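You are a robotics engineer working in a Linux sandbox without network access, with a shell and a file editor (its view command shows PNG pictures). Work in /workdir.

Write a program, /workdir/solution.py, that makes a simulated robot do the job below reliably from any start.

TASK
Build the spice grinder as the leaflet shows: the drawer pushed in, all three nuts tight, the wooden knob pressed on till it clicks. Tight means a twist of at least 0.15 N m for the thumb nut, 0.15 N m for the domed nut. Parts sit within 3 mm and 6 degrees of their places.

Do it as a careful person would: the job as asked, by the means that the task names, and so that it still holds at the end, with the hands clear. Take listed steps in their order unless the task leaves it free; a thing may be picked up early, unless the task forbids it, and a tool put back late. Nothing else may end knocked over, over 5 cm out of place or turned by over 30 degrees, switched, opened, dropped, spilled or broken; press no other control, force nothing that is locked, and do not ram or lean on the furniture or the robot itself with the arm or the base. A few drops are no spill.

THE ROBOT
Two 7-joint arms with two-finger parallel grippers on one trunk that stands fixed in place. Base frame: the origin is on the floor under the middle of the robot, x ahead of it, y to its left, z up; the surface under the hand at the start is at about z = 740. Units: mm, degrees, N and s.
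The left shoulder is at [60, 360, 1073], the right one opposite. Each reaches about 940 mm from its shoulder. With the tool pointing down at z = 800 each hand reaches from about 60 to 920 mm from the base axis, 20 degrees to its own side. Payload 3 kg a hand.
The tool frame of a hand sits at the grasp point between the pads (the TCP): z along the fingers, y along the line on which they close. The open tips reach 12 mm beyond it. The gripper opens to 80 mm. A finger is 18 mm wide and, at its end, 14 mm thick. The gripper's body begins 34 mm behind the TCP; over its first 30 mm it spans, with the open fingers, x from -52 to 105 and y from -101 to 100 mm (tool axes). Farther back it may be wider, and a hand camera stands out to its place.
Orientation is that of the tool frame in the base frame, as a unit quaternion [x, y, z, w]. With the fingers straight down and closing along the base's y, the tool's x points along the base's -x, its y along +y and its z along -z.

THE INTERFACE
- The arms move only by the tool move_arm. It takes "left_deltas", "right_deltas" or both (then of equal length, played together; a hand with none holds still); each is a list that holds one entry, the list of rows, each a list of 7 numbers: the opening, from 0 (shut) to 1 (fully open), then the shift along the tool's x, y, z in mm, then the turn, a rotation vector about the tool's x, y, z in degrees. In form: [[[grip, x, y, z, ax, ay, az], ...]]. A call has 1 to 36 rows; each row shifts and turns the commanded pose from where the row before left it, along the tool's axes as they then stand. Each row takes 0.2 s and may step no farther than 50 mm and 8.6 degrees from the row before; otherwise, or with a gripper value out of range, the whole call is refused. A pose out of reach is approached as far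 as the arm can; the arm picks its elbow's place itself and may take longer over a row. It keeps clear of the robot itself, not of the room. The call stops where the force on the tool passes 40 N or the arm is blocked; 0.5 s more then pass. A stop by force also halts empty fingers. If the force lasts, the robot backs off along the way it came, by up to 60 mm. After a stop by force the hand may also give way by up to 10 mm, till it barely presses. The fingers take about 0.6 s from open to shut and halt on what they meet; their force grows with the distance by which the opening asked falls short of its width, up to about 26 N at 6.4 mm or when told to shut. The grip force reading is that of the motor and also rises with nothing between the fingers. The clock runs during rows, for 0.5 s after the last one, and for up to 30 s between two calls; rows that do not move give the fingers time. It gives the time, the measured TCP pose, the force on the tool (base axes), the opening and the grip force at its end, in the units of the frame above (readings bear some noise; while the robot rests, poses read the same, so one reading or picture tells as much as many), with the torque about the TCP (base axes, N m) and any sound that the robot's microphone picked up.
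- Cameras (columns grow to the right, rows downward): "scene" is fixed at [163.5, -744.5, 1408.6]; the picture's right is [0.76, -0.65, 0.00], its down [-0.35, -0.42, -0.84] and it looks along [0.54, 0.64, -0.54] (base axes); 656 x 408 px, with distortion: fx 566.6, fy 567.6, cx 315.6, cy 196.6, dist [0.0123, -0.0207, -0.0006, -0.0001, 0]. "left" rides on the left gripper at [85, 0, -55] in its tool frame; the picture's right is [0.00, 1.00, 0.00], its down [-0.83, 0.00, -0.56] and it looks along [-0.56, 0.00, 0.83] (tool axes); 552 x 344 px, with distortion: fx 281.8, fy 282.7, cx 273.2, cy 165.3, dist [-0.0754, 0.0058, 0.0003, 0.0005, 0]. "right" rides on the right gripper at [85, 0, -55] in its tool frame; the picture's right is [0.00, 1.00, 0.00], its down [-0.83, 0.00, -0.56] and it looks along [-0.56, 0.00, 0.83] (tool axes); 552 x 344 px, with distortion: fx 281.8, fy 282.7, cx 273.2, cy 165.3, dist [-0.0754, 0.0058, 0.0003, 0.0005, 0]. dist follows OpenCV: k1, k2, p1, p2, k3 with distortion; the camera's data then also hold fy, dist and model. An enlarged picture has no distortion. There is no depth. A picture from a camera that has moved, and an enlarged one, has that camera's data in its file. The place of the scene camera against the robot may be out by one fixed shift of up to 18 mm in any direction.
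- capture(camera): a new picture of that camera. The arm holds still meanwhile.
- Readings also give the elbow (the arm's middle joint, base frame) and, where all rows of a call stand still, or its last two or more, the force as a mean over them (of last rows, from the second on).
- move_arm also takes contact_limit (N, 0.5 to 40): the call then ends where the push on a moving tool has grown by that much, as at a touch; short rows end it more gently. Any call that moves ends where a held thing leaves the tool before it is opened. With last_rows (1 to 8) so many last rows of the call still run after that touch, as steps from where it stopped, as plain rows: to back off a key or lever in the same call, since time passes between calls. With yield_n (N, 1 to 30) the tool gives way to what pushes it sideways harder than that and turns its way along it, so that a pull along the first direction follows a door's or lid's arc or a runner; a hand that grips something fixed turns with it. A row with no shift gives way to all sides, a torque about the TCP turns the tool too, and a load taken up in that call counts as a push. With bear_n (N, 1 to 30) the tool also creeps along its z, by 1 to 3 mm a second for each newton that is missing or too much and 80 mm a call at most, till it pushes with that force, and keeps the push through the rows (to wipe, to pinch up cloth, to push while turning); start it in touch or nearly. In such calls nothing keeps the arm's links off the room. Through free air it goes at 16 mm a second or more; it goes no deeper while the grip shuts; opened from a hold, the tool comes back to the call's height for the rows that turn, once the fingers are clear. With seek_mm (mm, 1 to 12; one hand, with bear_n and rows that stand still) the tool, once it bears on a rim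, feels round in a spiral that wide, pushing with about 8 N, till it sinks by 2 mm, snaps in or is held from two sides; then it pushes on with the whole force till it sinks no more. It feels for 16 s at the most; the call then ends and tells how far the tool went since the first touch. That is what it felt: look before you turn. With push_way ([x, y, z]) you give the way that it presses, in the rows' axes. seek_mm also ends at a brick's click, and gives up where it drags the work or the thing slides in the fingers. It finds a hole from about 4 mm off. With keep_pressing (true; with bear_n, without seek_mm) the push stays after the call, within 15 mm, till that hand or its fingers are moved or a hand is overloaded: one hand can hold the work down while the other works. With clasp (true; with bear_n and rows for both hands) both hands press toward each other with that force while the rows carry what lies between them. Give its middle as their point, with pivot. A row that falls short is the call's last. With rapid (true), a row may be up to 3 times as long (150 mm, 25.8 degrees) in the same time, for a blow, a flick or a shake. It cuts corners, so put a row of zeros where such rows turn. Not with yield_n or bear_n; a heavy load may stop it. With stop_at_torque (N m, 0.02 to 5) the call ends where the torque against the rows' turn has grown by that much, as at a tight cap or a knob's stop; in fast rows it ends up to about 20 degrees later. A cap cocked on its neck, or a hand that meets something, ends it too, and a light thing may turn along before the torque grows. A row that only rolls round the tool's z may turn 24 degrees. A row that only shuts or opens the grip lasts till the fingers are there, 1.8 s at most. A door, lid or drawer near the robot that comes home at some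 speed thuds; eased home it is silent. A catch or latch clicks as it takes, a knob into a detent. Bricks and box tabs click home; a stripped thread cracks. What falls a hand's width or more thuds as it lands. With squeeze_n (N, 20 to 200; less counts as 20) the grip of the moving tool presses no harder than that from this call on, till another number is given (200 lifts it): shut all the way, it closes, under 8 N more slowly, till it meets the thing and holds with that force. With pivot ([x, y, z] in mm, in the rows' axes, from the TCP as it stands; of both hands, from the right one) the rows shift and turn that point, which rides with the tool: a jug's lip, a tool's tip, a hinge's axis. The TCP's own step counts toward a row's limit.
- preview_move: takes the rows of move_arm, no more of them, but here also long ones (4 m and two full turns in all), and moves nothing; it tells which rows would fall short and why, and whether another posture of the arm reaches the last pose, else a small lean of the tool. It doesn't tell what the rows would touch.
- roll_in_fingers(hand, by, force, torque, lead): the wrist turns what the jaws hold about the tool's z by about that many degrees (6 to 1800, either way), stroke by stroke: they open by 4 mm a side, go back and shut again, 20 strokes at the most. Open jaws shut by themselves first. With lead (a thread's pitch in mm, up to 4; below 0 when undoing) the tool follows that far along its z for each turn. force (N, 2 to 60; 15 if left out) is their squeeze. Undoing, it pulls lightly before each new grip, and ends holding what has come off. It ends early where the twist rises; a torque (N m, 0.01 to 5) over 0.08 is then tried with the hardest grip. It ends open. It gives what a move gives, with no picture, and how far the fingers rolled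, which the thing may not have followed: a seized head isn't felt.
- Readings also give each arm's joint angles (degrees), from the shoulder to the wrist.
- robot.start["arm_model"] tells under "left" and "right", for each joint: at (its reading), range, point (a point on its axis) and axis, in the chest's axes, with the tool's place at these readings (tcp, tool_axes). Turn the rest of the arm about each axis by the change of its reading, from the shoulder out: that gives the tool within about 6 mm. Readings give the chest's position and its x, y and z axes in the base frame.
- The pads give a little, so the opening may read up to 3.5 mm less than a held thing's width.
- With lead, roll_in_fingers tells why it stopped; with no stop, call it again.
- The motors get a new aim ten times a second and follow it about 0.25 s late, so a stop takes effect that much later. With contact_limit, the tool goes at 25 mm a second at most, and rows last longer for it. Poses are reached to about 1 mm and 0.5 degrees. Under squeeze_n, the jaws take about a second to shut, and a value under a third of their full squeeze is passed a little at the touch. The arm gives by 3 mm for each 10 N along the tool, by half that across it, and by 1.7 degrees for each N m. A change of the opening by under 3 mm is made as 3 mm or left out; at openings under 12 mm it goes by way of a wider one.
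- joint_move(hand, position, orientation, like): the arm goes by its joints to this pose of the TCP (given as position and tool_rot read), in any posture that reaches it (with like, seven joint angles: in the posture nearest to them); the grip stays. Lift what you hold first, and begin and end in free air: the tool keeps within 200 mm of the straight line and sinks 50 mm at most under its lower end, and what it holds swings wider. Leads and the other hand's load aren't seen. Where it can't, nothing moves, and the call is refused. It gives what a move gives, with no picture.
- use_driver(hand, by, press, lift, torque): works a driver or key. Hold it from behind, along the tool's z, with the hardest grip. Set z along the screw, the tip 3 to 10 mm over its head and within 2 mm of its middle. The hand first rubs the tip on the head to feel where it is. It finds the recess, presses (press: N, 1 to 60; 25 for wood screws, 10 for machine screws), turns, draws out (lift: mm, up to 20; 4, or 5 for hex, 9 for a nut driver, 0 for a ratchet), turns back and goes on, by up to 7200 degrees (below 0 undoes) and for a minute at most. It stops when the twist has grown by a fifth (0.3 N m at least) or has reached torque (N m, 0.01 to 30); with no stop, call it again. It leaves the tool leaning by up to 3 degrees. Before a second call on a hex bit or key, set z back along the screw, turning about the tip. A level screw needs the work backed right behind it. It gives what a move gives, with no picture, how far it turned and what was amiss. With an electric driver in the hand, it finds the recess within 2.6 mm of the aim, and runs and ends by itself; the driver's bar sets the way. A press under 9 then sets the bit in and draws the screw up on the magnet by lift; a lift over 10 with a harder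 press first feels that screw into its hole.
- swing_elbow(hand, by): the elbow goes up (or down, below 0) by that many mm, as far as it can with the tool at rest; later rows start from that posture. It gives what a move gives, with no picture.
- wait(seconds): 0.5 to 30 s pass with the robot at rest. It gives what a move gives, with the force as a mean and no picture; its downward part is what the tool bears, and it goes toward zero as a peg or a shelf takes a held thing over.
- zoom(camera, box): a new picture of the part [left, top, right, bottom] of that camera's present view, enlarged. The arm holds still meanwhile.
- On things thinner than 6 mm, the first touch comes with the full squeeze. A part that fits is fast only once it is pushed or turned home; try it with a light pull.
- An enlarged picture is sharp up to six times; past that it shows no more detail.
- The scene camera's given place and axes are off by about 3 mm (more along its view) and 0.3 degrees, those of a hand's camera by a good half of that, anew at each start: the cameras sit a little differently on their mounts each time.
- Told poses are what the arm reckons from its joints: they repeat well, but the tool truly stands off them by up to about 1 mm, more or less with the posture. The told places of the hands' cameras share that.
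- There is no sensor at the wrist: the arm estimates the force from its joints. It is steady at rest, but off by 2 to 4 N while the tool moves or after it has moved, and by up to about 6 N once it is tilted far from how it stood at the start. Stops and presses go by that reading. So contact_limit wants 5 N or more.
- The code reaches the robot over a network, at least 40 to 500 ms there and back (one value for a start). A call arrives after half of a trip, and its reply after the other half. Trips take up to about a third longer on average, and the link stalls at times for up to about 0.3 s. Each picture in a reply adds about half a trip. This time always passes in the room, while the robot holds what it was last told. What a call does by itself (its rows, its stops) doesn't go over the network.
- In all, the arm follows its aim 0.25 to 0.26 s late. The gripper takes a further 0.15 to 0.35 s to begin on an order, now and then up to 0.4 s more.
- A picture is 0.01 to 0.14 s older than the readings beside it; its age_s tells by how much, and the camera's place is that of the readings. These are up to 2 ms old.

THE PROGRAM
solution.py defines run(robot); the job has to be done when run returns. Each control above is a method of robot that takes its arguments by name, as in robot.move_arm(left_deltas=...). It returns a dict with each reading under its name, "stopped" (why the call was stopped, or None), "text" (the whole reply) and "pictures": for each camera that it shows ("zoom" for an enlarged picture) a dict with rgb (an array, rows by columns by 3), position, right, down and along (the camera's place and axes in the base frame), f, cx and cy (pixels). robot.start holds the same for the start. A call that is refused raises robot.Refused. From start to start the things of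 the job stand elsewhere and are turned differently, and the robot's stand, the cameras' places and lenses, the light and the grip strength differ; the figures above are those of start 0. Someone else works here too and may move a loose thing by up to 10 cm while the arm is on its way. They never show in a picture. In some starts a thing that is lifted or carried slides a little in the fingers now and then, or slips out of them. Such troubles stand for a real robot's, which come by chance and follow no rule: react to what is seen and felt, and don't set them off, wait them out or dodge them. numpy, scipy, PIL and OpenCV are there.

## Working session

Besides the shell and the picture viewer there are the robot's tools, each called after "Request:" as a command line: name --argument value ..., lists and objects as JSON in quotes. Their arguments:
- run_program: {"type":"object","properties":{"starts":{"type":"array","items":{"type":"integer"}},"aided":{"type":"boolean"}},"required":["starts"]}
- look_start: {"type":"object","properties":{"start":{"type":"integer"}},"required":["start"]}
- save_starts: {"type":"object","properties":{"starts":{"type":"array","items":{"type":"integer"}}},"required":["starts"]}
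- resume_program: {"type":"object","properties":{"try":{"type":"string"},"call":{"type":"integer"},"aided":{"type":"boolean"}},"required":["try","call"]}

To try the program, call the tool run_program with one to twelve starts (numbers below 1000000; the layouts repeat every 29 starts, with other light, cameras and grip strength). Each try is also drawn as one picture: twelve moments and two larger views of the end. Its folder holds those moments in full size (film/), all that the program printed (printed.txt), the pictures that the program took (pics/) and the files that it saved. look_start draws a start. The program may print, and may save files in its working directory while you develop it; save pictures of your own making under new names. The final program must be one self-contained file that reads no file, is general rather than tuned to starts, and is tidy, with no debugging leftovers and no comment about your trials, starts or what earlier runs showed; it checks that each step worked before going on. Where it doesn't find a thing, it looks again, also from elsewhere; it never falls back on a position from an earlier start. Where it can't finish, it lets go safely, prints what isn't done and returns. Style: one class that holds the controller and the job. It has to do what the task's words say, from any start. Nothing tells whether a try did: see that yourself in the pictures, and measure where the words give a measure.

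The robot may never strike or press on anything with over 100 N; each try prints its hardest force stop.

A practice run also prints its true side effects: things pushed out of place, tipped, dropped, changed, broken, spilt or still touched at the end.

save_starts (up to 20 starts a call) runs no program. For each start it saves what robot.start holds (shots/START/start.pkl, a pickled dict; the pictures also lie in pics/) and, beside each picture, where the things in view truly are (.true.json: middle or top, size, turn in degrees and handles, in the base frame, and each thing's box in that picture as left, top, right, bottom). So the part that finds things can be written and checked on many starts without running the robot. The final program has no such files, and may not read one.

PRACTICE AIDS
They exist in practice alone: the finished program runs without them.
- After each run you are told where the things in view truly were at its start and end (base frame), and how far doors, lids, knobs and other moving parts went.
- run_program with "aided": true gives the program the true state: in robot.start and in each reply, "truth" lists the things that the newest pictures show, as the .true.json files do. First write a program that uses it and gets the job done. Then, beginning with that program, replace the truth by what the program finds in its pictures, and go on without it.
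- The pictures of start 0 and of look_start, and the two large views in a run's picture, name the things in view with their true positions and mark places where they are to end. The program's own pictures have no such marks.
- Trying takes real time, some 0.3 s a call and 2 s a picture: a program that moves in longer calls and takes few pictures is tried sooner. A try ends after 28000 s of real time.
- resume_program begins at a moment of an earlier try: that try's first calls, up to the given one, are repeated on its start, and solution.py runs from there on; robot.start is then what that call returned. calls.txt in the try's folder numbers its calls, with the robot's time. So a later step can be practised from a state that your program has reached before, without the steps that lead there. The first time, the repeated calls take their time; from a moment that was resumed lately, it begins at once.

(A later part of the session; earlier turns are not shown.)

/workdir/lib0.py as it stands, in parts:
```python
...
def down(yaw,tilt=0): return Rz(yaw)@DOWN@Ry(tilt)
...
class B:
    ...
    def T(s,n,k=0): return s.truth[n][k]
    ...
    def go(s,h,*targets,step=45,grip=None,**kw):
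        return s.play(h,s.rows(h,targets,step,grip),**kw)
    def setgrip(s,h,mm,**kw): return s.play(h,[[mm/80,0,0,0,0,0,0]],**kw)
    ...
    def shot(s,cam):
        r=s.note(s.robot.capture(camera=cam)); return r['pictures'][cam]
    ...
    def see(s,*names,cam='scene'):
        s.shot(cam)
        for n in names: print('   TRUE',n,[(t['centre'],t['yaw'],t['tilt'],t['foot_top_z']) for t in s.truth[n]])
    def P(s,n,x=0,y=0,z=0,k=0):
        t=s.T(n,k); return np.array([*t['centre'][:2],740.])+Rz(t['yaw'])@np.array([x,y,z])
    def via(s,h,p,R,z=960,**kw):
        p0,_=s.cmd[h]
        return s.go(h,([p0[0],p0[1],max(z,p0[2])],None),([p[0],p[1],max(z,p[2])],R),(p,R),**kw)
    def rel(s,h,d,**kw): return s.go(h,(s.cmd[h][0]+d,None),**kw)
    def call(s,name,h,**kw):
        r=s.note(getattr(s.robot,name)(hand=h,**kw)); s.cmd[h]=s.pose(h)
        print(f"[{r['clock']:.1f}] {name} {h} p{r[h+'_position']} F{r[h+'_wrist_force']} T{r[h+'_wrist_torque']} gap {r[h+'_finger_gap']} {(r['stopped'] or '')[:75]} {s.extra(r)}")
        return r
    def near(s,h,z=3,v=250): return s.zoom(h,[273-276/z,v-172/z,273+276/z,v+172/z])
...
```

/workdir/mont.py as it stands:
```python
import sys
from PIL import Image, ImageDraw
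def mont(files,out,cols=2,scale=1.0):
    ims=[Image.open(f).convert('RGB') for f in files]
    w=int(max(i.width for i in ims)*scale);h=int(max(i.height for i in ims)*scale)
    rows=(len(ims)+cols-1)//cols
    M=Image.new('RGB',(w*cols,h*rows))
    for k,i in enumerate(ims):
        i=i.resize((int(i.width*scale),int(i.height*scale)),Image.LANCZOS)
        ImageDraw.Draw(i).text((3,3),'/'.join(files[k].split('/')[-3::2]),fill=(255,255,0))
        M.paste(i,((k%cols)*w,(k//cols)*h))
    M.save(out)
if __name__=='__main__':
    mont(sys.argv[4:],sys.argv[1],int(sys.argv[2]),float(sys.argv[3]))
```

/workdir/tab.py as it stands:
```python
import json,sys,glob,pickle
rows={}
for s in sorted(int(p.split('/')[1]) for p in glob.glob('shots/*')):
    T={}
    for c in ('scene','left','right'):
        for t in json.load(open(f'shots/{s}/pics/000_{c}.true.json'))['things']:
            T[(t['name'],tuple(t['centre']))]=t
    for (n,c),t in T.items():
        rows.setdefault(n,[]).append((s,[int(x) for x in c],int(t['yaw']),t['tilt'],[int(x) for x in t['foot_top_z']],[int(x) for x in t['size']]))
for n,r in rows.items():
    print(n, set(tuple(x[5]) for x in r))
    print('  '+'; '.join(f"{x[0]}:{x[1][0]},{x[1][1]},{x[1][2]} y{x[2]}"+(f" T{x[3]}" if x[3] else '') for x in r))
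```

```bash
cd /workdir; python tab.py; cat runs/012_start0/pics/002_left.json; python mont.py m1.png 2 1.0 runs/012_start0/pics/0{02,03,05,06,09,10,12,13}_*.png
```

```text
spice grinder case {(148, 132, 147)}
  0:726,45,813 y67; 1:707,21,813 y-96; 2:669,47,813 y-88; 3:743,-95,813 y-15; 4:828,62,813 y-23; 5:454,95,813 y7; 6:526,133,813 y178; 7:783,105,813 y9; 8:755,59,813 y-1; 9:888,46,813 y59; 10:661,-20,813 y76; 11:805,92,813 y-116; 12:531,252,813 y107; 13:616,-75,813 y169; 14:752,54,813 y100; 15:739,100,813 y91; 16:694,52,813 y56; 17:742,48,813 y-90; 18:491,107,813 y-122; 19:681,12,813 y-101
grinder drawer {(90, 126, 45)}
  0:537,155,762 y-121; 1:674,173,762 y-89; 2:835,28,762 y-154; 3:527,96,762 y97; 4:602,101,762 y-106; 5:708,167,762 y-71; 6:889,80,762 y-104; 7:655,288,762 y-91; 8:560,97,762 y123; 9:694,4,762 y-4; 10:512,222,762 y19; 11:627,282,762 y-124; 12:529,40,762 y83; 13:516,100,762 y90; 14:468,102,762 y90; 15:546,163,762 y72; 16:604,292,762 y66; 17:550,204,762 y113; 18:742,33,762 y-172; 19:474,248,762 y-146
grinding ring {(52, 52, 22)}
  0:503,8,751 y-130; 1:474,0,751 y90; 2:683,217,751 y140; 3:817,58,751 y-45; 4:766,-79,751 y175; 5:679,-9,751 y70; 6:675,-63,751 y136; 7:752,500,751 y-45; 8:881,346,751 y-97; 9:452,-6,751 y-169; 10:794,-32,751 y-107; 11:839,391,751 y144; 12:884,271,751 y74; 13:877,-94,751 y125; 14:817,211,751 y161; 15:893,277,751 y-164; 16:857,186,751 y86; 17:830,215,751 y-24; 18:847,277,751 y-16; 19:880,-63,751 y-159
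cone shaft {(25, 25, 103)}
  0:743,229,791 y-116; 1:759,292,791 y-108; 2:776,317,791 y-78; 3:768,184,791 y-70; 4:783,221,791 y-101; 5:847,282,791 y-86; 6:722,243,791 y-69; 7:897,236,791 y-101; 8:719,261,791 y-112; 9:738,270,791 y-72; 10:694,117,791 y-75; 11:841,294,791 y-82; 12:662,291,791 y-120; 13:746,125,791 y-64; 14:713,339,791 y-103; 15:804,346,791 y-80; 16:723,199,791 y-55; 17:823,334,791 y-71; 18:775,184,791 y-130; 19:717,245,791 y-76
copper hopper {(96, 96, 42)}
  0:515,315,761 y106; 1:505,264,761 y15; 2:643,406,761 y-63; 3:490,254,761 y-151; 4:660,252,761 y-158; 5:572,435,761 y156; 6:593,352,761 y9; 7:495,337,761 y-167; 8:573,299,761 y141; 9:511,257,761 y42; 10:681,301,761 y91; 11:633,440,761 y-174; 12:731,425,761 y87; 13:587,281,761 y-129; 14:529,266,761 y36; 15:661,339,761 y52; 16:616,429,761 y-172; 17:509,405,761 y86; 18:590,321,761 y146; 19:484,-45,761 y75
iron bridge {(140, 28, 8)}
  0:758,-213,754 y-84; 1:729,-166,754 y-102; 2:758,-156,754 y-98; 3:746,-309,754 y-94; 4:733,-284,754 y-110; 5:740,-136,754 y-81; 6:775,-215,754 y-102; 7:821,-128,754 y-98; 8:772,-236,754 y-107; 9:749,-258,754 y-83; 10:736,-300,754 y-90; 11:846,-194,754 y-86; 12:747,-207,754 y-95; 13:663,-272,754 y-70; 14:804,-164,754 y-107; 15:842,-104,754 y-89; 16:808,-180,754 y-90; 17:785,-155,754 y-106; 18:743,-159,754 y-90; 19:736,-209,754 y-88
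white bushing {(26, 26, 15)}
  0:811,-134,747 y-85; 1:835,12,747 y-68; 2:442,148,747 y-54; 3:523,-98,747 y58; 4:445,95,747 y152; 5:504,-167,747 y141; 6:781,48,747 y-52; 7:647,128,747 y-52; 8:710,-73,747 y-55; 9:816,-286,747 y31; 10:674,-219,747 y-160; 11:670,40,747 y47; 12:556,-212,747 y145; 13:436,-240,747 y-129; 14:810,280,747 y114; 15:827,-225,747 y-36; 16:512,43,747 y135; 17:551,90,747 y146; 18:857,40,747 y-61; 19:679,-118,747 y-93
notched collar {(40, 40, 9)}
  0:528,-116,744 y111; 1:745,-362,744 y55; 2:514,-270,744 y-155; 3:506,-355,744 y-166; 4:560,-285,744 y-103; 5:600,-30,744 y-132; 6:590,-5,744 y-31; 7:689,-29,744 y72; 8:508,-149,744 y-40; 9:672,-137,744 y-76; 10:578,-158,744 y-107; 11:529,-130,744 y117; 12:776,-55,744 y-95; 13:455,-82,744 y-65; 14:544,-318,744 y141; 15:548,-142,744 y83; 16:613,-289,744 y-127; 17:622,-6,744 y26; 18:776,-276,744 y161; 19:447,-238,744 y113
red crank {(110, 22, 25)}
  0:574,-133,758 y7 T10; 1:596,-285,752 y74; 2:407,-101,752 y118; 3:481,-3,752 y-170; 4:621,-462,752 y129; 5:463,-61,752 y-158; 6:574,-163,752 y55; 7:500,117,752 y153; 8:432,-196,752 y-99; 9:768,-128,752 y35; 10:548,-239,752 y0; 11:694,-132,752 y113; 12:651,-268,752 y-85; 13:682,-463,752 y77; 14:606,-140,752 y5; 15:855,142,752 y101; 16:854,-30,752 y96; 17:880,74,752 y-53; 18:640,-323,752 y81; 19:697,-383,752 y-105
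thumb nut {(24, 24, 14)}
  0:526,-266,747 y1; 0:693,-366,747 y-23; 1:529,-314,747 y17; 1:579,-118,747 y94; 2:486,8,747 y109; 2:490,91,747 y153; 3:564,-229,747 y87; 3:569,-45,747 y-72; 4:514,-140,747 y179; 4:732,-174,747 y62; 5:766,-15,747 y-141; 5:739,-284,747 y-145; 6:603,-420,747 y-163; 6:749,98,747 y-175; 7:700,-293,747 y36; 7:616,-169,747 y90; 8:791,-85,747 y-144; 8:598,-85,747 y-130; 9:652,-391,747 y119; 9:610,-112,747 y163; 10:517,78,747 y-150; 10:676,-146,747 y56; 11:660,-293,747 y-58; 11:627,121,747 y143; 12:549,-126,747 y33; 12:811,-186,747 y-127; 13:763,-101,747 y150; 13:452,-442,747 y-172; 14:606,153,747 y-24; 14:584,26,747 y-113; 15:501,32,747 y76; 15:722,-73,747 y134; 16:753,-76,747 y79; 16:578,-193,747 y-97; 17:681,-332,747 y31; 17:444,-154,747 y178; 18:557,-160,747 y70; 18:506,-68,747 y174; 19:489,-444,747 y120; 19:779,-110,747 y-90
domed nut {(26, 26, 19)}
  0:593,26,749 y-48; 1:546,50,749 y24; 2:542,-13,749 y172; 3:691,-219,749 y96; 4:563,-48,749 y-19; 5:585,-123,749 y70; 6:671,16,749 y79; 7:664,67,749 y-151; 8:893,-108,749 y-51; 9:850,-201,749 y-9; 10:819,-242,749 y24; 11:555,-67,749 y46; 12:457,-209,749 y-44; 13:482,-148,749 y-130; 14:563,-58,749 y-141; 15:621,-38,749 y-111; 16:483,-43,749 y109; 17:803,-331,749 y149; 18:580,-292,749 y73; 19:478,-300,749 y-32
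wooden knob {(30, 30, 37)}
  0:417,-63,754 y151 T80; 1:504,-146,754 y-142 T80; 2:599,-81,754 y-130 T80; 3:584,-295,754 y-51 T80; 4:447,-191,754 y-63 T80; 5:670,-254,754 y-31 T80; 6:638,-344,754 y14 T80; 7:617,-57,754 y54 T80; 8:642,-218,754 y114 T80; 9:474,-307,754 y-170 T80; 10:612,-300,754 y149 T80; 11:405,-192,754 y-116 T80; 12:550,-66,754 y-29 T80; 13:743,-196,754 y25 T80; 14:594,-217,754 y74 T80; 15:659,-211,754 y25 T80; 16:625,-94,754 y-137 T80; 17:502,-63,754 y-173 T80; 18:477,-174,754 y92 T80; 19:594,-279,754 y-123 T80
grinder parts rest {(84, 104, 10)}
  0:730,-217,745 y-84; 1:702,-160,745 y-102; 2:730,-152,745 y-98; 3:718,-307,745 y-94; 4:707,-275,745 y-110; 5:712,-140,745 y-81; 6:748,-209,745 y-102; 8:745,-227,745 y-107; 9:721,-261,745 y-83; 10:708,-300,745 y-90; 11:818,-195,745 y-86; 12:719,-205,745 y-95; 13:637,-282,745 y-70; 14:778,-155,745 y-107; 16:780,-180,745 y-90; 17:759,-147,745 y-106; 18:715,-159,745 y-90; 19:708,-209,745 y-88
leaflet {(420, 193, 265)}
  1:909,-348,873 y-90; 2:949,-279,873 y-90; 5:944,-284,873 y-75; 8:960,-362,873 y-91; 11:1010,-261,873 y-83; 14:983,-165,873 y-88; 16:1026,-300,873 y-95; 19:947,-399,873 y-82
{"position": [418.2, 380.4, 1100.6], "right": [0.004, 1.0, -0.0009], "down": [0.9691, -0.0037, 0.2467], "along": [0.2467, -0.0019, -0.9691], "f": 281.8, "cx": 273.2, "cy": 165.3, "fy": 282.7, "dist": [-0.0754, 0.0058, 0.0003, 0.0005, 0], "model": "radial", "age_s": 0.029}
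```

View /workdir/m1.png

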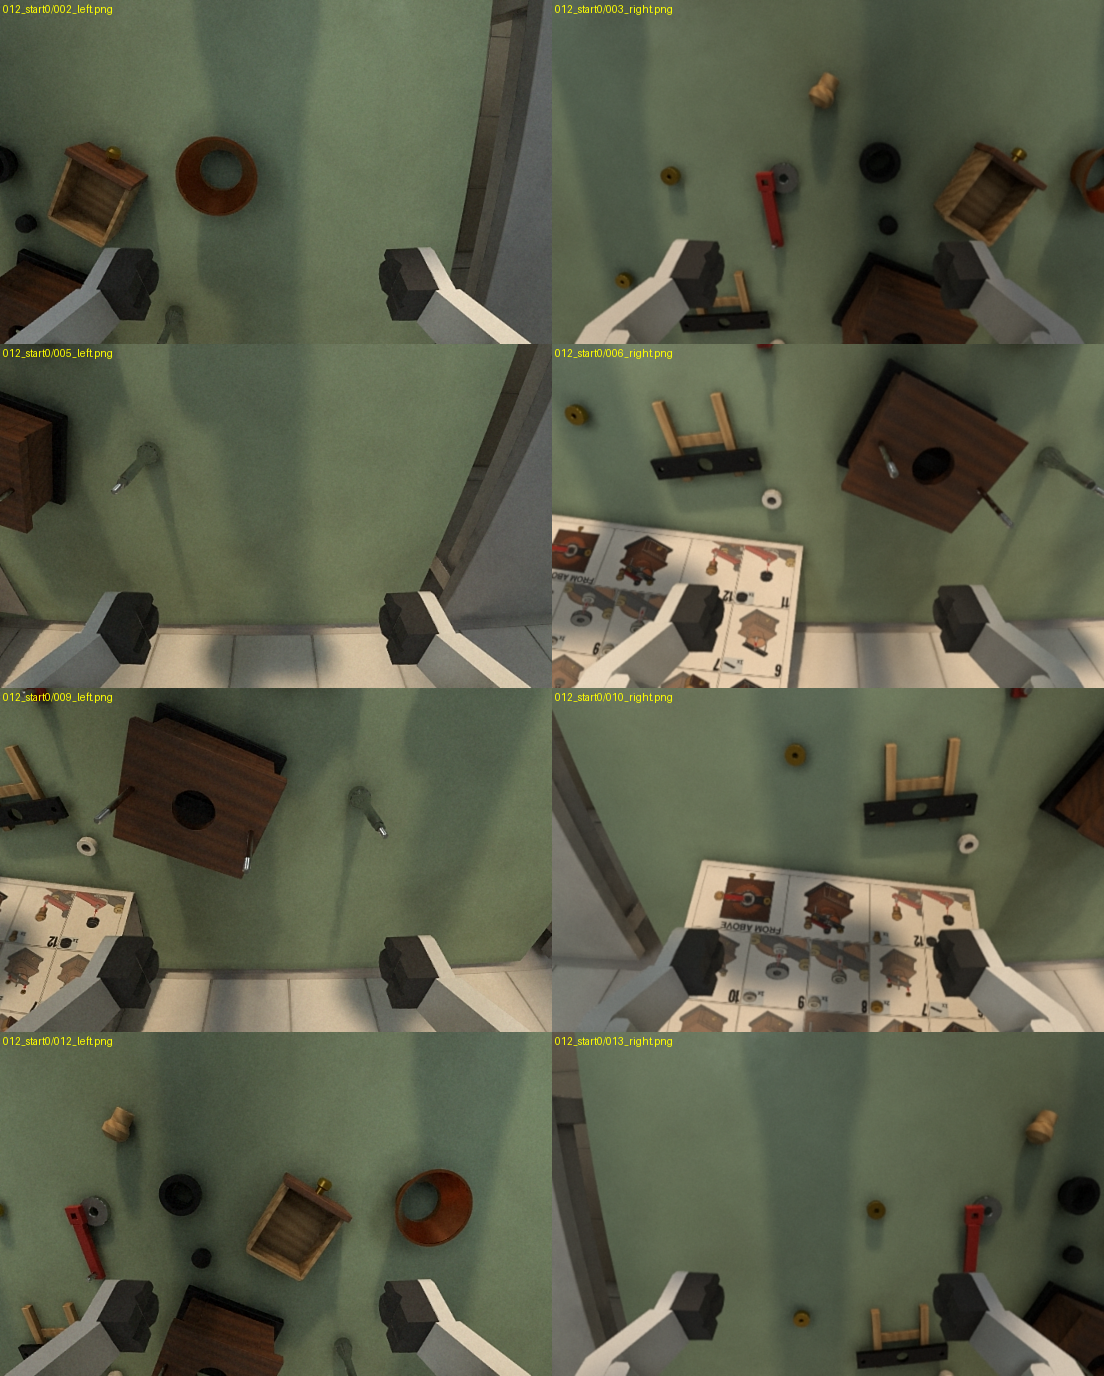

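View /workdir/start0/pics/000_scene.png

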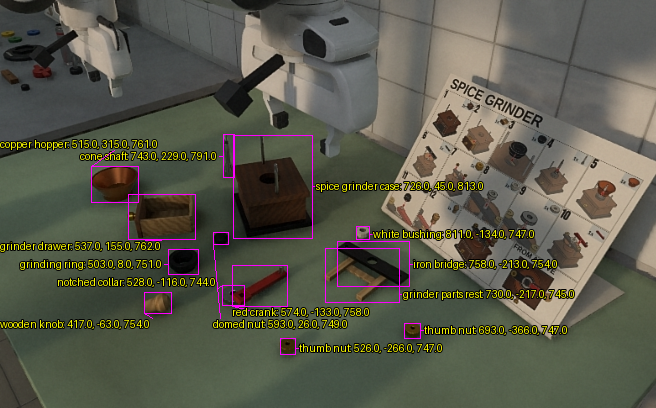

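```bash
cd /workdir; for r in 008 009 010 011; do echo == $r; sed -n '/^Z=np.array/,$p' runs/${r}_start1/solution.py; wc -l runs/${r}_start1/calls.txt; done; tail -30 runs/009_start1/calls.txt; tail -20 runs/009_start1/printed.txt
```

```text
== 008
Z=np.array([0,0,1.])
CASE='spice grinder case'
def run(robot):
    b=B(robot); h='right'; b.shot('scene')
    cy=b.T(CASE)['yaw']; N='iron bridge'
    b.setgrip(h,40); b.rel(h,Z*60); b.see(N)
    N='thumb nut'
    b.via(h,np.array([579,-118,785]),down(0),grip=0.5,z=950); b.rel(h,-Z*30,step=10); b.setgrip(h,0)
    b.via(h,b.P(CASE,60,0,147+15+6),down(0),z=950); b.near(h,2.5)
    b.rel(h,-Z*16,step=3,contact_limit=6); b.see(N); b.near(h,2.5)
    t=time.time()
    for i in range(4):
        r=b.call('roll_in_fingers',h,by=1800,force=15,torque=0.25,lead=1.0); print(time.time()-t); b.see(N);
        if i==0: b.near(h,2.5)
95 runs/008_start1/calls.txt
== 009
Z=np.array([0,0,1.])
CASE='spice grinder case'
def run(robot):
    b=B(robot); h='right'; b.grip[h]=35/80; b.shot('scene')
    cy=b.T(CASE)['yaw']; b.rel(h,Z*70); b.near(h,2,170)
    N='thumb nut'
    b.via(h,np.array([529,-314,785]),down(0),grip=0.5,z=950); b.rel(h,-Z*30,step=10); b.setgrip(h,0)
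    b.via(h,b.P(CASE,-60,0,147+15+6),down(90),z=950); print(b.r['right_joint angles'])
    b.rel(h,-Z*20,step=3,contact_limit=6); b.see(N)
    b.setgrip(h,32)
    t=time.time()
    for i in range(12):
        rows=[[0,0,0,0,0,0,0]]+[[0,0,0,24/360,0,0,24]]*11
        r=b.play(h,rows,stop_at_torque=0.12,squeeze_n=20); print(b.r['right_joint angles'],time.time()-t)
        if r['stopped']: break
        r=b.play(h,[[.4,0,0,0,0,0,0]]+[[.4,0,0,0,0,0,-24]]*11)
        if i%3==0: b.see(N)
    b.see(N)
    b.setgrip(h,32,squeeze_n=200)
    b.call('roll_in_fingers',h,by=720,force=15,torque=0.3,lead=1.0); b.see(N,'iron bridge','copper hopper',CASE)
    b.grip[h]=35/80; b.rel(h,Z*70)
    for N,zb,g,w in (('white bushing',126,17,26),('notched collar',141,14,40)):
        R=down(0)
        if N[0]=='w': R=down(0,0); R=Rot.from_rotvec(np.array([0.45,-0.89,0])*20,degrees=True).as_matrix()@down(27)
        b.via(h,b.P(N,0,0,45),R,grip=(w+16)/80,z=960); b.rel(h,-Z*(45-g),step=10); b.setgrip(h,0)
        b.via(h,b.P(CASE,0,0,177+g),R,z=970); b.near(h,2); b.see(N)
        b.go(h,(b.P(CASE,0,0,zb+g-4),None),step=4,contact_limit=7); b.see(N); b.setgrip(h,w+10); b.rel(h,Z*60); b.see(N)
    N='red crank'; y=b.T(N)['yaw']
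    b.via(h,b.P(N,-20,0,45),down(y),grip=30/80,z=960); b.rel(h,-Z*(45-13.5),step=10); b.setgrip(h,0); b.rel(h,Z*210)
    b.go(h,(b.P(CASE,23,0,230),down(y-90)),(b.P(CASE,23,0,230),down(cy)),(b.P(CASE,23,0,177+13.5),None)); b.near(h,2); b.see(N,'cone shaft')
    b.go(h,(b.P(CASE,23,0,150+13.5-3),None),step=4,contact_limit=7); b.see(N); b.setgrip(h,28); b.rel(h,Z*60); b.see(N); b.near(h,2,170)
146 runs/009_start1/calls.txt
== 010
Z=np.array([0,0,1.])
CASE='spice grinder case'
def run(robot):
    b=B(robot); h='right'; b.shot('scene')
    cy=b.T(CASE)['yaw']; N='domed nut'
    b.go(h,([500,-100,980],down(0)))
    b.via(h,b.P(N,0,0,0)+Z*60,down(-90),grip=0.5,z=960); b.rel(h,-Z*45,step=10); b.setgrip(h,0); b.see(N)
    b.via(h,b.P(CASE,0,0,178+15),down(0),z=980); b.near(h,2)
    b.rel(h,-Z*22,step=3,contact_limit=6); b.see(N,'red crank','cone shaft')
    for i in range(3):
        r=b.call('roll_in_fingers',h,by=720,force=15,torque=0.25,lead=1.0); b.see(N,'red crank','cone shaft')
    b.grip[h]=36/80; b.rel(h,Z*70)
    N='wooden knob'; t=b.T(N); c=np.array(t['centre']); a=Rz(38)@np.array([np.cos(.175),0,np.sin(.175)])
    R=down(38,-45); print(R)
    if R[2,0]<0: print('cam low')
    b.go(h,([500,-150,950],down(0)))
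    for R in (down(38,45),down(38-180,-45)):
        print(R.round(2))
        print(robot.preview_move(right_deltas=[b.rows(h,[(c+Z*5,R)],step=1000,ang=170)])['text'])
166 runs/010_start1/calls.txt
== 011
Z=np.array([0,0,1.])
CASE='spice grinder case'
def run(robot):
    b=B(robot); h='right'
    b.go('left',([450,400,1050],down(0)))
    for N,g,w,dst in (('domed nut',15,26,(430,-280)),('grinding ring',23,52,(430,-380))):
        b.via(h,b.P(N,0,0,50),down(0),grip=(w+16)/80,z=900); b.rel(h,-Z*(50-g),step=10); b.setgrip(h,0)
        b.via(h,np.array([*dst,740+g+.5]),down(0),z=830); b.setgrip(h,w+12); b.rel(h,Z*60)
    b.shot(h)
    b.go(h,([450,-400,1050],down(0))); h='left'
    cy=b.T(CASE)['yaw']
    b.via(h,b.P(CASE,0,-41,110),down(cy),grip=52/80,z=930); b.rel(h,-Z*30,step=10); b.verbose=True; b.setgrip(h,0); b.shot(h)
    b.rel(h,Z*15,step=5); b.see(CASE); b.rel(h,Z*30,step=10); b.see(CASE)
    c=np.array([660,10,740.]); 
    b.go(h,(c+Rz(-60)@[0,-41,125],down(-60)),(c+Rz(-90)@[0,-41,125],down(-90)),step=20); b.see(CASE)
    b.rel(h,-Z*50,step=5,contact_limit=15); b.see(CASE); b.setgrip(h,52); b.rel(h,Z*100); b.see(CASE); b.verbose=False
    D='grinder drawer'; y=b.T(D)['yaw']; cy=b.T(CASE)['yaw']
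    b.via(h,b.P(D,0,-40,70),down(y),grip=0.35,z=930)
    b.rel(h,-Z*24.5,step=10); b.setgrip(h,0); b.rel(h,Z*60)
    b.via(h,b.P(CASE,0,-180,45.5+15.5),down(cy),z=870); b.see(D)
    b.go(h,(b.P(CASE,0,-95,45.5+15.5),None),step=5,contact_limit=8)
    b.see(D,CASE); b.setgrip(h,20); b.rel(h,Z*50); b.see(D)
    b.via(h,b.P(CASE,0,-150,46),down(cy+90),z=870,grip=0)
    b.go(h,(b.P(CASE,0,-85,46),None),step=5,contact_limit=8)
    b.see(D,CASE); b.shot(h)
    b.go(h,(b.P(CASE,0,-150,46),None))
    b.go(h,([450,400,1050],down(0))); h='right'
    N='grinding ring'
    b.via(h,b.P(N,0,0,45),down(0),grip=0.85,z=850); b.rel(h,-Z*22,step=10); b.setgrip(h,0)
    b.via(h,b.P(CASE,0,0,23+82+15),down(cy+90),z=930)
    b.rel(h,-Z*30,step=5,contact_limit=8); b.see(N); b.setgrip(h,62); b.rel(h,Z*80)
    b.go(h,([450,-400,1050],down(0))); h='left'
    N='cone shaft'; y=b.T(N)['yaw']
    b.via(h,b.P(N,0,0,120),down(y+90),grip=0.4,z=950); b.rel(h,-Z*45,step=10); b.setgrip(h,0)
    b.via(h,b.P(CASE,0,0,75+100),down(cy+90),z=980)
    b.rel(h,-Z*40,step=5,contact_limit=8); b.see(N); b.setgrip(h,30); b.rel(h,Z*60)
    N='copper hopper'; b.go(h,([600,300,1000],down(0)));b.shot(h)
    c=b.P(N); R=down(0)@Rx(29.5)
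    out=np.array([0,1,0]); g=out*43.5+Z*36.5
    b.via(h,c+g-R[:,2]*30,R,grip=0.25,z=880); b.go(h,(c+g,R),step=10); b.setgrip(h,0); a=90
    b.via(h,b.P(CASE,0,0,82+25)+Rz(a)@g,Rz(a)@R,z=975)
    b.rel(h,-Z*30,step=5,contact_limit=8); b.see(N); b.setgrip(h,16); b.rel(h,-b.cmd[h][1][:,2]*40)
    b.go(h,([600,200,1000],down(0)),([450,400,1050],down(0)))
    h='right'; N='iron bridge'; y=b.T(N)['yaw']
    b.via(h,b.P(N,29,0,60),down(y),grip=0.55,z=900); b.rel(h,-Z*37,step=10); b.setgrip(h,0)
    b.via(h,b.P(CASE,29,0,147+13+5),down(cy),z=950)
    b.rel(h,-Z*32,step=4,contact_limit=8); b.see(N); b.setgrip(h,40); b.rel(h,Z*60); b.see(N)
    for N,zb,g,w in (('white bushing',126,19,26),('notched collar',141,14,40)):
        R=down(0)
        if N[0]=='w': R=down(27,-15)
        b.via(h,b.P(N,0,0,45),R,grip=(w+16)/80,z=990); b.rel(h,-Z*(45-g),step=10); b.setgrip(h,0)
        b.via(h,b.P(CASE,0,0,177+g),R,z=990)
        b.go(h,(b.P(CASE,0,0,zb+g-4),None),step=4,contact_limit=7); b.see(N); b.setgrip(h,w+10); b.rel(h,Z*60); b.see(N)
    N='red crank'; y=b.T(N)['yaw']
    b.via(h,b.P(N,-20,0,45),down(y),grip=30/80,z=960); b.rel(h,-Z*(45-13.5),step=10); b.setgrip(h,0); b.rel(h,Z*210)
    b.go(h,(b.P(CASE,23,0,230),down(y-90)),(b.P(CASE,23,0,230),down(cy)),(b.P(CASE,23,0,177+13.5),None)); b.see(N,'cone shaft')
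    b.go(h,(b.P(CASE,23,0,150+13.5-3),None),step=4,contact_limit=7); b.see(N); b.setgrip(h,28); b.rel(h,Z*60); b.see(N)
    N='domed nut'
    b.via(h,b.P(N,0,0,60),down(0),grip=0.5,z=960); b.rel(h,-Z*45,step=10); b.setgrip(h,0)
    b.via(h,b.P(CASE,0,0,178+15),down(0),z=980); b.near(h,2)
    b.rel(h,-Z*22,step=3,contact_limit=6); b.see(N,'red crank','cone shaft')
    for i in range(2):
        r=b.call('roll_in_fingers',h,by=360,force=15,torque=0.25,lead=1.0); b.see(N,'red crank','cone shaft')
124 runs/011_start1/calls.txt
117 362.4 s capture
118 363.9 s move_arm
119 363.9 s capture
120 365.3 s move_arm
121 366.3 s move_arm
122 366.3 s capture
123 370.1 s move_arm
124 371.4 s move_arm
125 372.6 s move_arm
126 376.9 s move_arm
127 376.9 s zoom
128 377.0 s capture
129 380.6 s move_arm
130 380.6 s capture
131 382.0 s move_arm
132 382.9 s move_arm
133 383.0 s capture
134 386.7 s move_arm
135 388.1 s move_arm
136 389.2 s move_arm
137 390.8 s move_arm
138 396.3 s move_arm
139 396.3 s zoom
140 396.4 s capture
141 398.9 s move_arm
142 399.0 s capture
143 400.1 s move_arm
144 401.1 s move_arm
145 401.1 s capture
146 401.2 s zoom
  err [-1.7 -0.4 -0.7] [372.6] right p[743.3, -362.4, 753.3] F[1.6, -0.6, 1.1] T[0.12, 0.08, 0.2] gap 38.7 f 43.2  
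  err [-0.4 -0.4 -1.1] [376.9] right p[705.6, 20.6, 929.9] F[-0.1, -0.8, -1.0] T[0.13, 0.19, 0.13] gap 38.7 f 43.0  
   TRUE notched collar [([707.0, 21.0, 921.0], 54.0, 0, [916.0, 925.0])]
  err [ 0.   0.7 -0.5] [380.6] right p[706.0, 21.7, 890.5] F[0.0, -1.0, -1.2] T[0.14, -0.15, 0.2] gap 38.7 f 43.4  
   TRUE notched collar [([707.0, 22.0, 881.0], 54.0, 0, [877.0, 886.0])]
  err [ 0.   0.7 -0.5] [382.0] right p[706.0, 21.7, 890.5] F[0.3, -0.8, -1.0] T[0.13, -0.16, 0.19] gap 49.9 f 0.1  
  err [-0.5  0.3  0.2] [382.9] right p[705.5, 21.3, 951.2] F[0.6, -1.2, -0.3] T[0.15, -0.1, 0.26] gap 49.9 f 0.1  
   TRUE notched collar [([706.0, 21.0, 877.0], 54.0, 2, [872.0, 883.0])]
  err [-1.2  0.4  0.3] [386.7] right p[589.3, -303.8, 785.3] F[0.5, -0.2, -0.9] T[0.01, -0.09, 0.07] gap 29.8 f 0.1  
  err [-1.3  0.7  0.2] [388.1] right p[589.2, -303.5, 753.7] F[0.6, -0.5, 0.5] T[0.01, 0.18, 0.16] gap 29.8 f 0.1  
  err [-1.3  0.7  0. ] [389.2] right p[589.2, -303.5, 753.5] F[0.4, 0.4, 0.6] T[-0.03, 0.14, 0.09] gap 15.0 f 42.8  
  err [-1.4  0.7 -0.6] [390.8] right p[589.1, -303.5, 962.9] F[0.2, -1.1, -1.4] T[-0.04, -0.01, -0.04] gap 15.0 f 43.0  
  err [-0.3  1.  -1.5] [396.3] right p[703.3, -0.9, 929.0] F[-0.1, -0.8, -0.3] T[0.07, 0.02, 0.07] gap 15.0 f 43.0  
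   TRUE red crank [([701.0, -21.0, 928.0], -96.0, 0, [915.0, 941.0])]
   TRUE cone shaft [([706.0, 21.0, 861.0], -96.0, 0, [810.0, 913.0])]
  err [0.4 0.8 4.2] [398.9] right p[704.0, -1.1, 904.7] F[1.4, -0.8, 1.1] T[0.07, 0.05, 0.18] gap 15.0 f 43.8 stopped in row 8 (right hand): the force on the tool changed by as much as  
   TRUE red crank [([701.0, -21.0, 903.0], -97.0, 0, [891.0, 916.0])]
  err [-1.   0.6  0.1] [400.1] right p[703.0, -0.5, 904.8] F[1.4, -0.5, 0.4] T[0.11, 0.08, 0.14] gap 28.2 f 0.1  
  err [-0.7  0.  -0.9] [401.1] right p[703.3, -1.1, 963.8] F[1.9, 0.1, -1.5] T[0.07, 0.05, 0.16] gap 28.2 f 0.1  
   TRUE red crank [([700.0, -23.0, 901.0], -97.0, 5, [884.0, 917.0])]
```

```bash
cd /workdir; cut -c1-260 runs/010_start1/printed.txt | tail -32; sed -n 96,118p runs/009_start1/calls.txt; grep -n -A12 "roll_in" runs/009_start1/printed.txt | cut -c1-250 | head -30
```

```text
   TRUE domed nut [([534.0, 53.0, 749.0], 30.0, 0, [740.0, 759.0])]
  err [1.1 0.9 1.2] [415.3] right p[707.1, 21.9, 934.2] F[0.3, -1.0, -1.6] T[0.16, 0.01, 0.23] gap 0.0 f 32.5  
  err [ 1.4  0.9 15. ] [417.0] right p[707.4, 21.9, 926.0] F[0.3, -0.6, 0.9] T[-0.06, -0.11, 0.14] gap 0.0 f 32.6 stopped in row 5 (right hand): the force on the tool changed by as much as  
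   TRUE domed nut [([534.0, 53.0, 749.0], 30.0, 0, [740.0, 759.0])]
   TRUE red crank [([700.0, -23.0, 901.0], -97.0, 4, [884.0, 917.0])]
   TRUE cone shaft [([706.0, 21.0, 861.0], -96.0, 0, [810.0, 913.0])]
[419.2] roll_in_fingers right p[707.3, 22.0, 926.0] F[0.4, -0.8, 0.6] T[-0.05, -0.12, 0.15] gap 0.0 the jaws are shut, and hold nothing fingers rolled: 0.0 | strokes: 0 | stopped: the jaws are shut, and hold nothing
   TRUE domed nut [([534.0, 53.0, 749.0], 30.0, 0, [740.0, 759.0])]
   TRUE red crank [([700.0, -22.0, 901.0], -97.0, 4, [884.0, 917.0])]
   TRUE cone shaft [([706.0, 21.0, 861.0], -96.0, 0, [810.0, 913.0])]
[421.3] roll_in_fingers right p[707.3, 22.0, 926.0] F[0.4, -0.7, 0.4] T[-0.05, -0.13, 0.16] gap 0.0 the jaws are shut, and hold nothing fingers rolled: 0.0 | strokes: 0 | stopped: the jaws are shut, and hold nothing
   TRUE domed nut [([534.0, 53.0, 749.0], 30.0, 0, [740.0, 759.0])]
   TRUE red crank [([700.0, -22.0, 901.0], -97.0, 4, [884.0, 917.0])]
   TRUE cone shaft [([706.0, 21.0, 861.0], -96.0, 0, [810.0, 913.0])]
[423.4] roll_in_fingers right p[707.3, 22.0, 926.0] F[0.4, -0.7, 0.5] T[-0.05, -0.12, 0.15] gap 0.0 the jaws are shut, and hold nothing fingers rolled: 0.0 | strokes: 0 | stopped: the jaws are shut, and hold nothing
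   TRUE domed nut [([534.0, 53.0, 749.0], 30.0, 0, [740.0, 759.0])]
   TRUE red crank [([700.0, -23.0, 901.0], -97.0, 4, [884.0, 917.0])]
   TRUE cone shaft [([706.0, 21.0, 861.0], -96.0, 0, [810.0, 913.0])]
  err [-0.1 -1.   0.1] [425.0] right p[707.2, 21.0, 996.1] F[1.0, 0.4, -0.9] T[0.1, 0.18, -0.01] gap 35.8 f 0.0  
[[-0.55720775 -0.61566148  0.55720775]
 [-0.4353384   0.78801075  0.4353384 ]
 [-0.70710678  0.         -0.70710678]]
cam low
  err [-0.3 -1.  -0.2] [427.1] right p[499.7, -151.0, 949.8] F[0.3, -0.4, -1.2] T[0.09, -0.05, 0.06] gap 35.8 f 0.1  
[[-0.56 -0.62 -0.56]
 [-0.44  0.79 -0.44]
 [ 0.71  0.   -0.71]]
every row is in reach
[[ 0.56  0.62 -0.56]
 [ 0.44 -0.79 -0.44]
 [-0.71  0.   -0.71]]
right hand would fall short: row 1 (row 1: joint 2, 7 at its end (1 is at the shoulder); short by 14.0 mm and 10.0 degrees; another posture of the arm reaches the last pose)
96 283.4 s capture
97 284.4 s move_arm
98 284.5 s zoom
99 288.3 s move_arm
100 289.4 s move_arm
101 290.6 s move_arm
102 294.9 s move_arm
103 297.0 s move_arm
104 297.0 s capture
105 298.2 s move_arm
106 300.0 s move_arm
107 300.1 s capture
108 301.3 s move_arm
109 352.2 s roll_in_fingers
110 352.3 s capture
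111 353.3 s move_arm
112 356.8 s move_arm
113 357.9 s move_arm
114 359.6 s move_arm
115 362.3 s move_arm
116 362.3 s zoom
117 362.4 s capture
118 363.9 s move_arm
14:[352.2] roll_in_fingers right p[713.7, 79.8, 890.8] F[1.7, 0.3, -0.6] T[-0.03, 0.21, 0.01] gap 34.9  fingers rolled: 720.0 | strokes: 6
15-   TRUE thumb nut [([713.0, 80.0, 883.0], 108.0, 0, [876.0, 890.0]), ([700.0, -39.0, 878.0], 179.0, 0, [871.0, 885.0])]
16-   TRUE iron bridge [([707.0, 20.0, 869.0], -96.0, 2, [863.0, 875.0])]
17-   TRUE copper hopper [([706.0, 21.0, 844.0], 99.0, 2, [821.0, 867.0])]
18-   TRUE spice grinder case [([706.0, 21.0, 813.0], -96.0, 0, [740.0, 887.0])]
19-  err [0.2 0.4 0. ] [353.3] right p[713.9, 80.2, 960.8] F[1.3, -1.1, -0.5] T[0.2, 0.02, 0.1] gap 34.9 f 0.0  
20-  err [-0.6 -0.5 23.8] [356.8] right p[834.4, 11.5, 808.8] F[-0.4, 0.6, 3.7] T[-0.32, 0.18, 0.02] gap 41.9 f 0.1 stopped in row 13 (right hand): the force on the tool passed its limit at 4 
21-  err [-3.7 -2.6 21.5] [357.9] right p[830.7, 8.9, 802.3] F[14.6, 7.4, 25.7] T[-1.31, 3.02, 0.05] gap 41.9 f 0.1  
22-  err [-4.2 -2.8 21.3] [359.6] right p[830.2, 8.7, 802.1] F[11.2, 4.0, 26.5] T[-1.29, 2.88, 0.23] gap 0.0 f 30.1  
23-  err [-0.5 -0.4 -0.1] [362.3] right p[705.5, 20.6, 933.9] F[1.4, -1.4, 0.1] T[0.02, 0.29, -0.17] gap 0.0 f 30.5  
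24-   TRUE white bushing [([835.0, 12.0, 747.0], -68.0, 0, [740.0, 755.0])]
25-  err [ 0.7 -0.2 48.8] [363.9] right p[706.7, 20.8, 927.8] F[0.1, 0.8, 1.0] T[-0.09, -0.05, 0.21] gap 0.0 f 30.9 stopped in row 5 (right hand): the force on the tool changed by as much as  
26-   TRUE white bushing [([835.0, 12.0, 747.0], -68.0, 0, [740.0, 755.0])]
```

```bash
cd /workdir; cat > e1.py <<'EOF'
Z=np.array([0,0,1.])
CASE='spice grinder case'
def run(robot):
    b=B(robot); h='right'; b.shot('scene')
    cy=b.T(CASE)['yaw']; N='domed nut'
    b.go(h,([500,0,980],down(0))); b.shot(h)
    b.via(h,b.P(N,0,0,0)+Z*60,down(0),grip=0.5,z=960); b.rel(h,-Z*45,step=10); b.setgrip(h,0); b.see(N,cam=h)
    b.via(h,b.P(CASE,0,0,178+15),down(0),z=980); b.near(h,2)
    b.rel(h,-Z*22,step=3,contact_limit=6); b.see(N,'red crank','cone shaft',cam=h)
    for i in range(4):
        r=b.call('roll_in_fingers',h,by=540,force=15,torque=0.25,lead=1.0); b.see(N,'red crank','cone shaft',cam=h)
    b.grip[h]=36/80; b.rel(h,Z*70)
EOF
cat lib0.py e1.py > solution.py
```

```text
(no output)
```

Request:
resume_program --try "009_start1" --call 146 --aided true

```text
start 1: the program ran to its end; ended at 424 s after 20 calls; force stops 1, the hardest at 47 N; side effects: none; picture: runs/014_start1/film.png
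truly, at the start (base frame, mm): spice grinder case middle [707.0, 21.0, 813.0], turned -96.0 degrees; grinder drawer middle [674.0, 173.0, 762.0], turned -89.0 degrees; grinding ring middle [474.0, 0.0, 751.0], turned 90.0 degrees; cone shaft middle [759.0, 292.0, 791.0], turned -108.0 degrees; copper hopper middle [505.0, 264.0, 761.0], turned 15.0 degrees; iron bridge middle [729.0, -166.0, 754.0], turned -102.0 degrees; white bushing middle [835.0, 12.0, 747.0], turned -68.0 degrees; notched collar middle [745.0, -362.0, 744.0], turned 55.0 degrees; red crank middle [596.0, -285.0, 752.0], turned 74.0 degrees; thumb nut middle [529.0, -314.0, 747.0], turned 17.0 degrees; thumb nut middle [579.0, -118.0, 747.0], turned 94.0 degrees; domed nut middle [546.0, 50.0, 749.0], turned 24.0 degrees; wooden knob middle [504.0, -146.0, 754.0], turned -142.0 degrees; grinder parts rest middle [702.0, -160.0, 745.0], turned -102.0 degrees; leaflet middle [909.0, -348.0, 873.0], turned -90.0 degrees
truly, at the end (base frame, mm): spice grinder case middle [706.0, 21.0, 813.0], turned -96.0 degrees; grinder drawer middle [600.0, 40.0, 772.0], turned -105.0 degrees; grinding ring middle [706.0, 21.0, 821.0], turned 45.0 degrees; cone shaft middle [706.0, 21.0, 861.0], turned -96.0 degrees; copper hopper middle [706.0, 21.0, 844.0], turned 99.0 degrees; iron bridge middle [707.0, 20.0, 869.0], turned -96.0 degrees; white bushing middle [835.0, 12.0, 747.0], turned -68.0 degrees; notched collar middle [706.0, 21.0, 877.0], turned 53.0 degrees; red crank middle [700.0, -22.0, 901.0], turned -97.0 degrees; thumb nut middle [713.0, 80.0, 883.0], turned 108.0 degrees; thumb nut middle [700.0, -39.0, 878.0], turned 179.0 degrees; domed nut middle [550.0, 63.0, 749.0], turned 19.0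 degrees; wooden knob middle [504.0, -146.0, 754.0], turned -142.0 degrees; grinder parts rest middle [702.0, -160.0, 745.0], turned -103.0 degrees
[407.9] right p[547.2, 52.2, 802.9] F[-2.0, -0.9, 4.1] T[-0.16, -0.06, 0.24] gap 40.0 f 0.0 stopped in row 3 (right hand): the force on the tool passed its limit at 47 
   TRUE domed nut [([550.0, 63.0, 749.0], 19.0, 0, [740.0, 759.0])]
[413.5] right p[707.7, 19.6, 926.1] F[0.1, 0.3, 1.0] T[0.08, 0.14, 0.04] gap 0.0 f 32.3 stopped in row 5 (right hand): the force on the tool changed by as much as  
   TRUE domed nut [([550.0, 63.0, 749.0], 19.0, 0, [740.0, 759.0])]
   TRUE red crank [([700.0, -22.0, 901.0], -97.0, 4, [884.0, 917.0])]
   TRUE cone shaft [([706.0, 21.0, 861.0], -96.0, 0, [810.0, 913.0])]
[415.6] roll_in_fingers right p[707.7, 19.6, 926.1] F[0.0, 0.3, 0.8] T[0.09, 0.13, 0.04] gap 0.0 the jaws are shut, and hold nothing fingers rolled: 0.0 | strokes: 0 | stopped: the jaws are shut, and hold nothing
   TRUE domed nut [([550.0, 63.0, 749.0], 19.0, 0, [740.0, 759.0])]
   TRUE red crank [([700.0, -22.0, 901.0], -97.0, 4, [884.0, 917.0])]
   TRUE cone shaft [([706.0, 21.0, 861.0], -96.0, 0, [810.0, 913.0])]
[417.7] roll_in_fingers right p[707.7, 19.6, 926.1] F[0.0, 0.3, 0.8] T[0.08, 0.13, 0.04] gap 0.0 the jaws are shut, and hold nothing fingers rolled: 0.0 | strokes: 0 | stopped: the jaws are shut, and hold nothing
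   TRUE domed nut [([550.0, 63.0, 749.0], 19.0, 0, [740.0, 759.0])]
   TRUE red crank [([700.0, -22.0, 901.0], -97.0, 4, [884.0, 917.0])]
   TRUE cone shaft [([706.0, 21.0, 861.0], -96.0, 0, [810.0, 913.0])]
[419.8] roll_in_fingers right p[707.7, 19.6, 926.1] F[0.0, 0.3, 0.9] T[0.09, 0.14, 0.04] gap 0.0 the jaws are shut, and hold nothing fingers rolled: 0.0 | strokes: 0 | stopped: the jaws are shut, and hold nothing
   TRUE domed nut [([550.0, 63.0, 749.0], 19.0, 0, [740.0, 759.0])]
   TRUE red crank [([700.0, -22.0, 901.0], -97.0, 4, [884.0, 917.0])]
   TRUE cone shaft [([706.0, 21.0, 861.0], -96.0, 0, [810.0, 913.0])]
[422.0] roll_in_fingers right p[707.7, 19.6, 926.1] F[0.0, 0.4, 0.8] T[0.08, 0.14, 0.04] gap 0.0 the jaws are shut, and hold nothing fingers rolled: 0.0 | strokes: 0 | stopped: the jaws are shut, and hold nothing
   TRUE domed nut [([550.0, 63.0, 749.0], 19.0, 0, [740.0, 759.0])]
   TRUE red crank [([700.0, -22.0, 901.0], -97.0, 4, [884.0, 917.0])]
   TRUE cone shaft [([706.0, 21.0, 861.0], -96.0, 0, [810.0, 913.0])]
```

```bash
cd /workdir; ls runs/00[345]_start1/pics/*.png | grep -v 000_ | tr '\n' ' '; python mont.py m1.png 4 0.72 $(ls runs/004_start1/pics/*.png | grep -v 000_ | head -24)
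```

```text
runs/003_start1/pics/008_zoom.png runs/003_start1/pics/010_zoom.png runs/003_start1/pics/013_zoom.png runs/003_start1/pics/015_zoom.png runs/003_start1/pics/018_zoom.png runs/003_start1/pics/020_zoom.png runs/003_start1/pics/022_zoom.png runs/003_start1/pics/025_zoom.png runs/003_start1/pics/027_zoom.png runs/004_start1/pics/025_zoom.png runs/004_start1/pics/027_zoom.png runs/004_start1/pics/030_zoom.png runs/004_start1/pics/032_zoom.png runs/004_start1/pics/035_zoom.png runs/004_start1/pics/037_zoom.png runs/004_start1/pics/040_zoom.png runs/004_start1/pics/042_zoom.png runs/004_start1/pics/045_zoom.png runs/004_start1/pics/050_zoom.png runs/004_start1/pics/052_zoom.png runs/004_start1/pics/054_zoom.png runs/005_start1/pics/004_zoom.png runs/005_start1/pics/006_zoom.png runs/005_start1/pics/009_zoom.png runs/005_start1/pics/011_zoom.png runs/005_start1/pics/014_zoom.png runs/005_start1/pics/018_zoom.png runs/005_start1/pics/020_zoom.png runs/005_start1/pics/022_zoom.png runs/005_start1/pics/025_zoom.png runs/005_start1/pics/027_zoom.png runs/005_start1/pics/030_zoom.png runs/005_start1/pics/032_zoom.png 
```

View /workdir/m1.png

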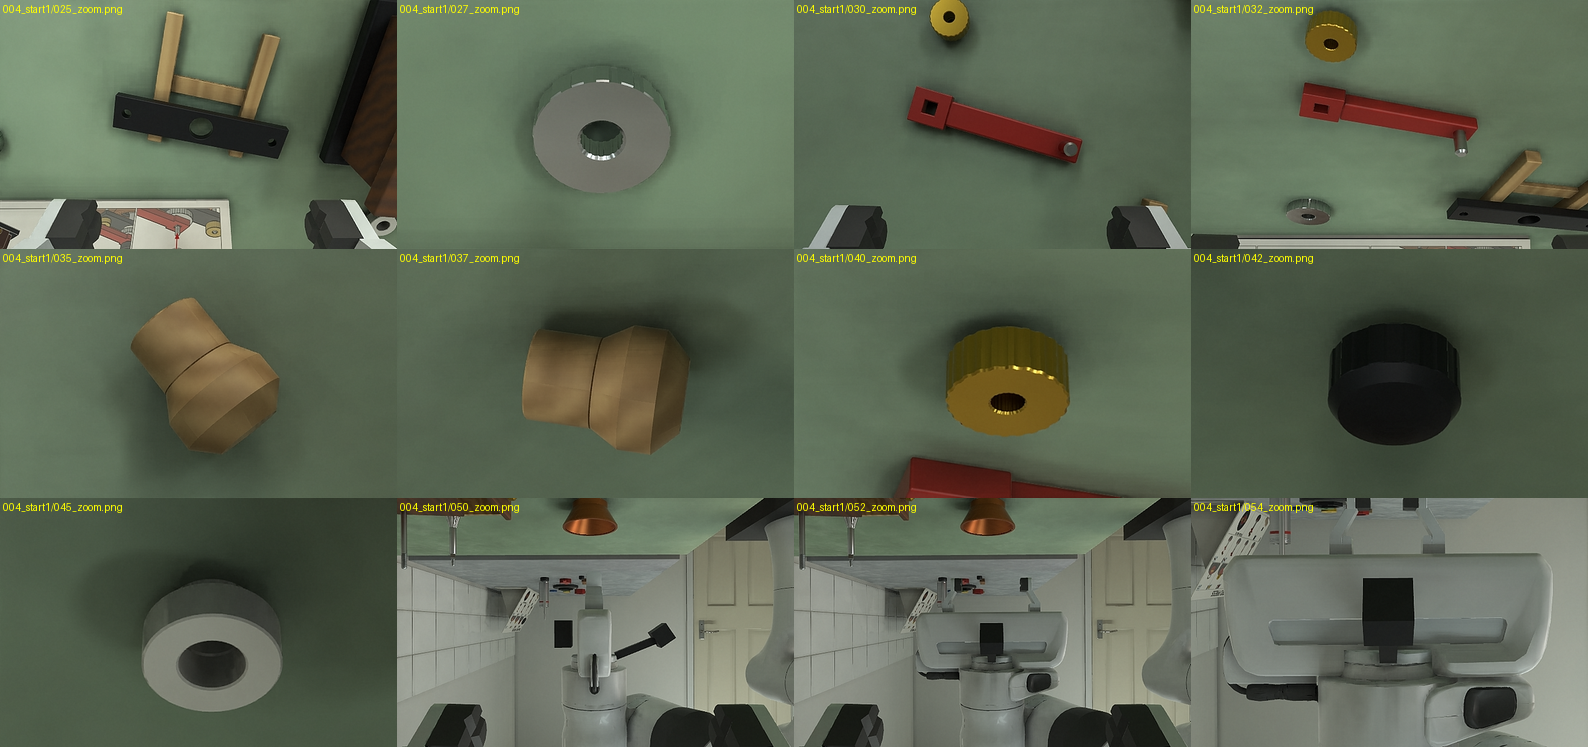

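```bash
cd /workdir; python mont.py m1.png 4 0.72 $(ls runs/003_start1/pics/*.png runs/005_start1/pics/*.png | grep -v 000_ )
```

```text
(no output)
```

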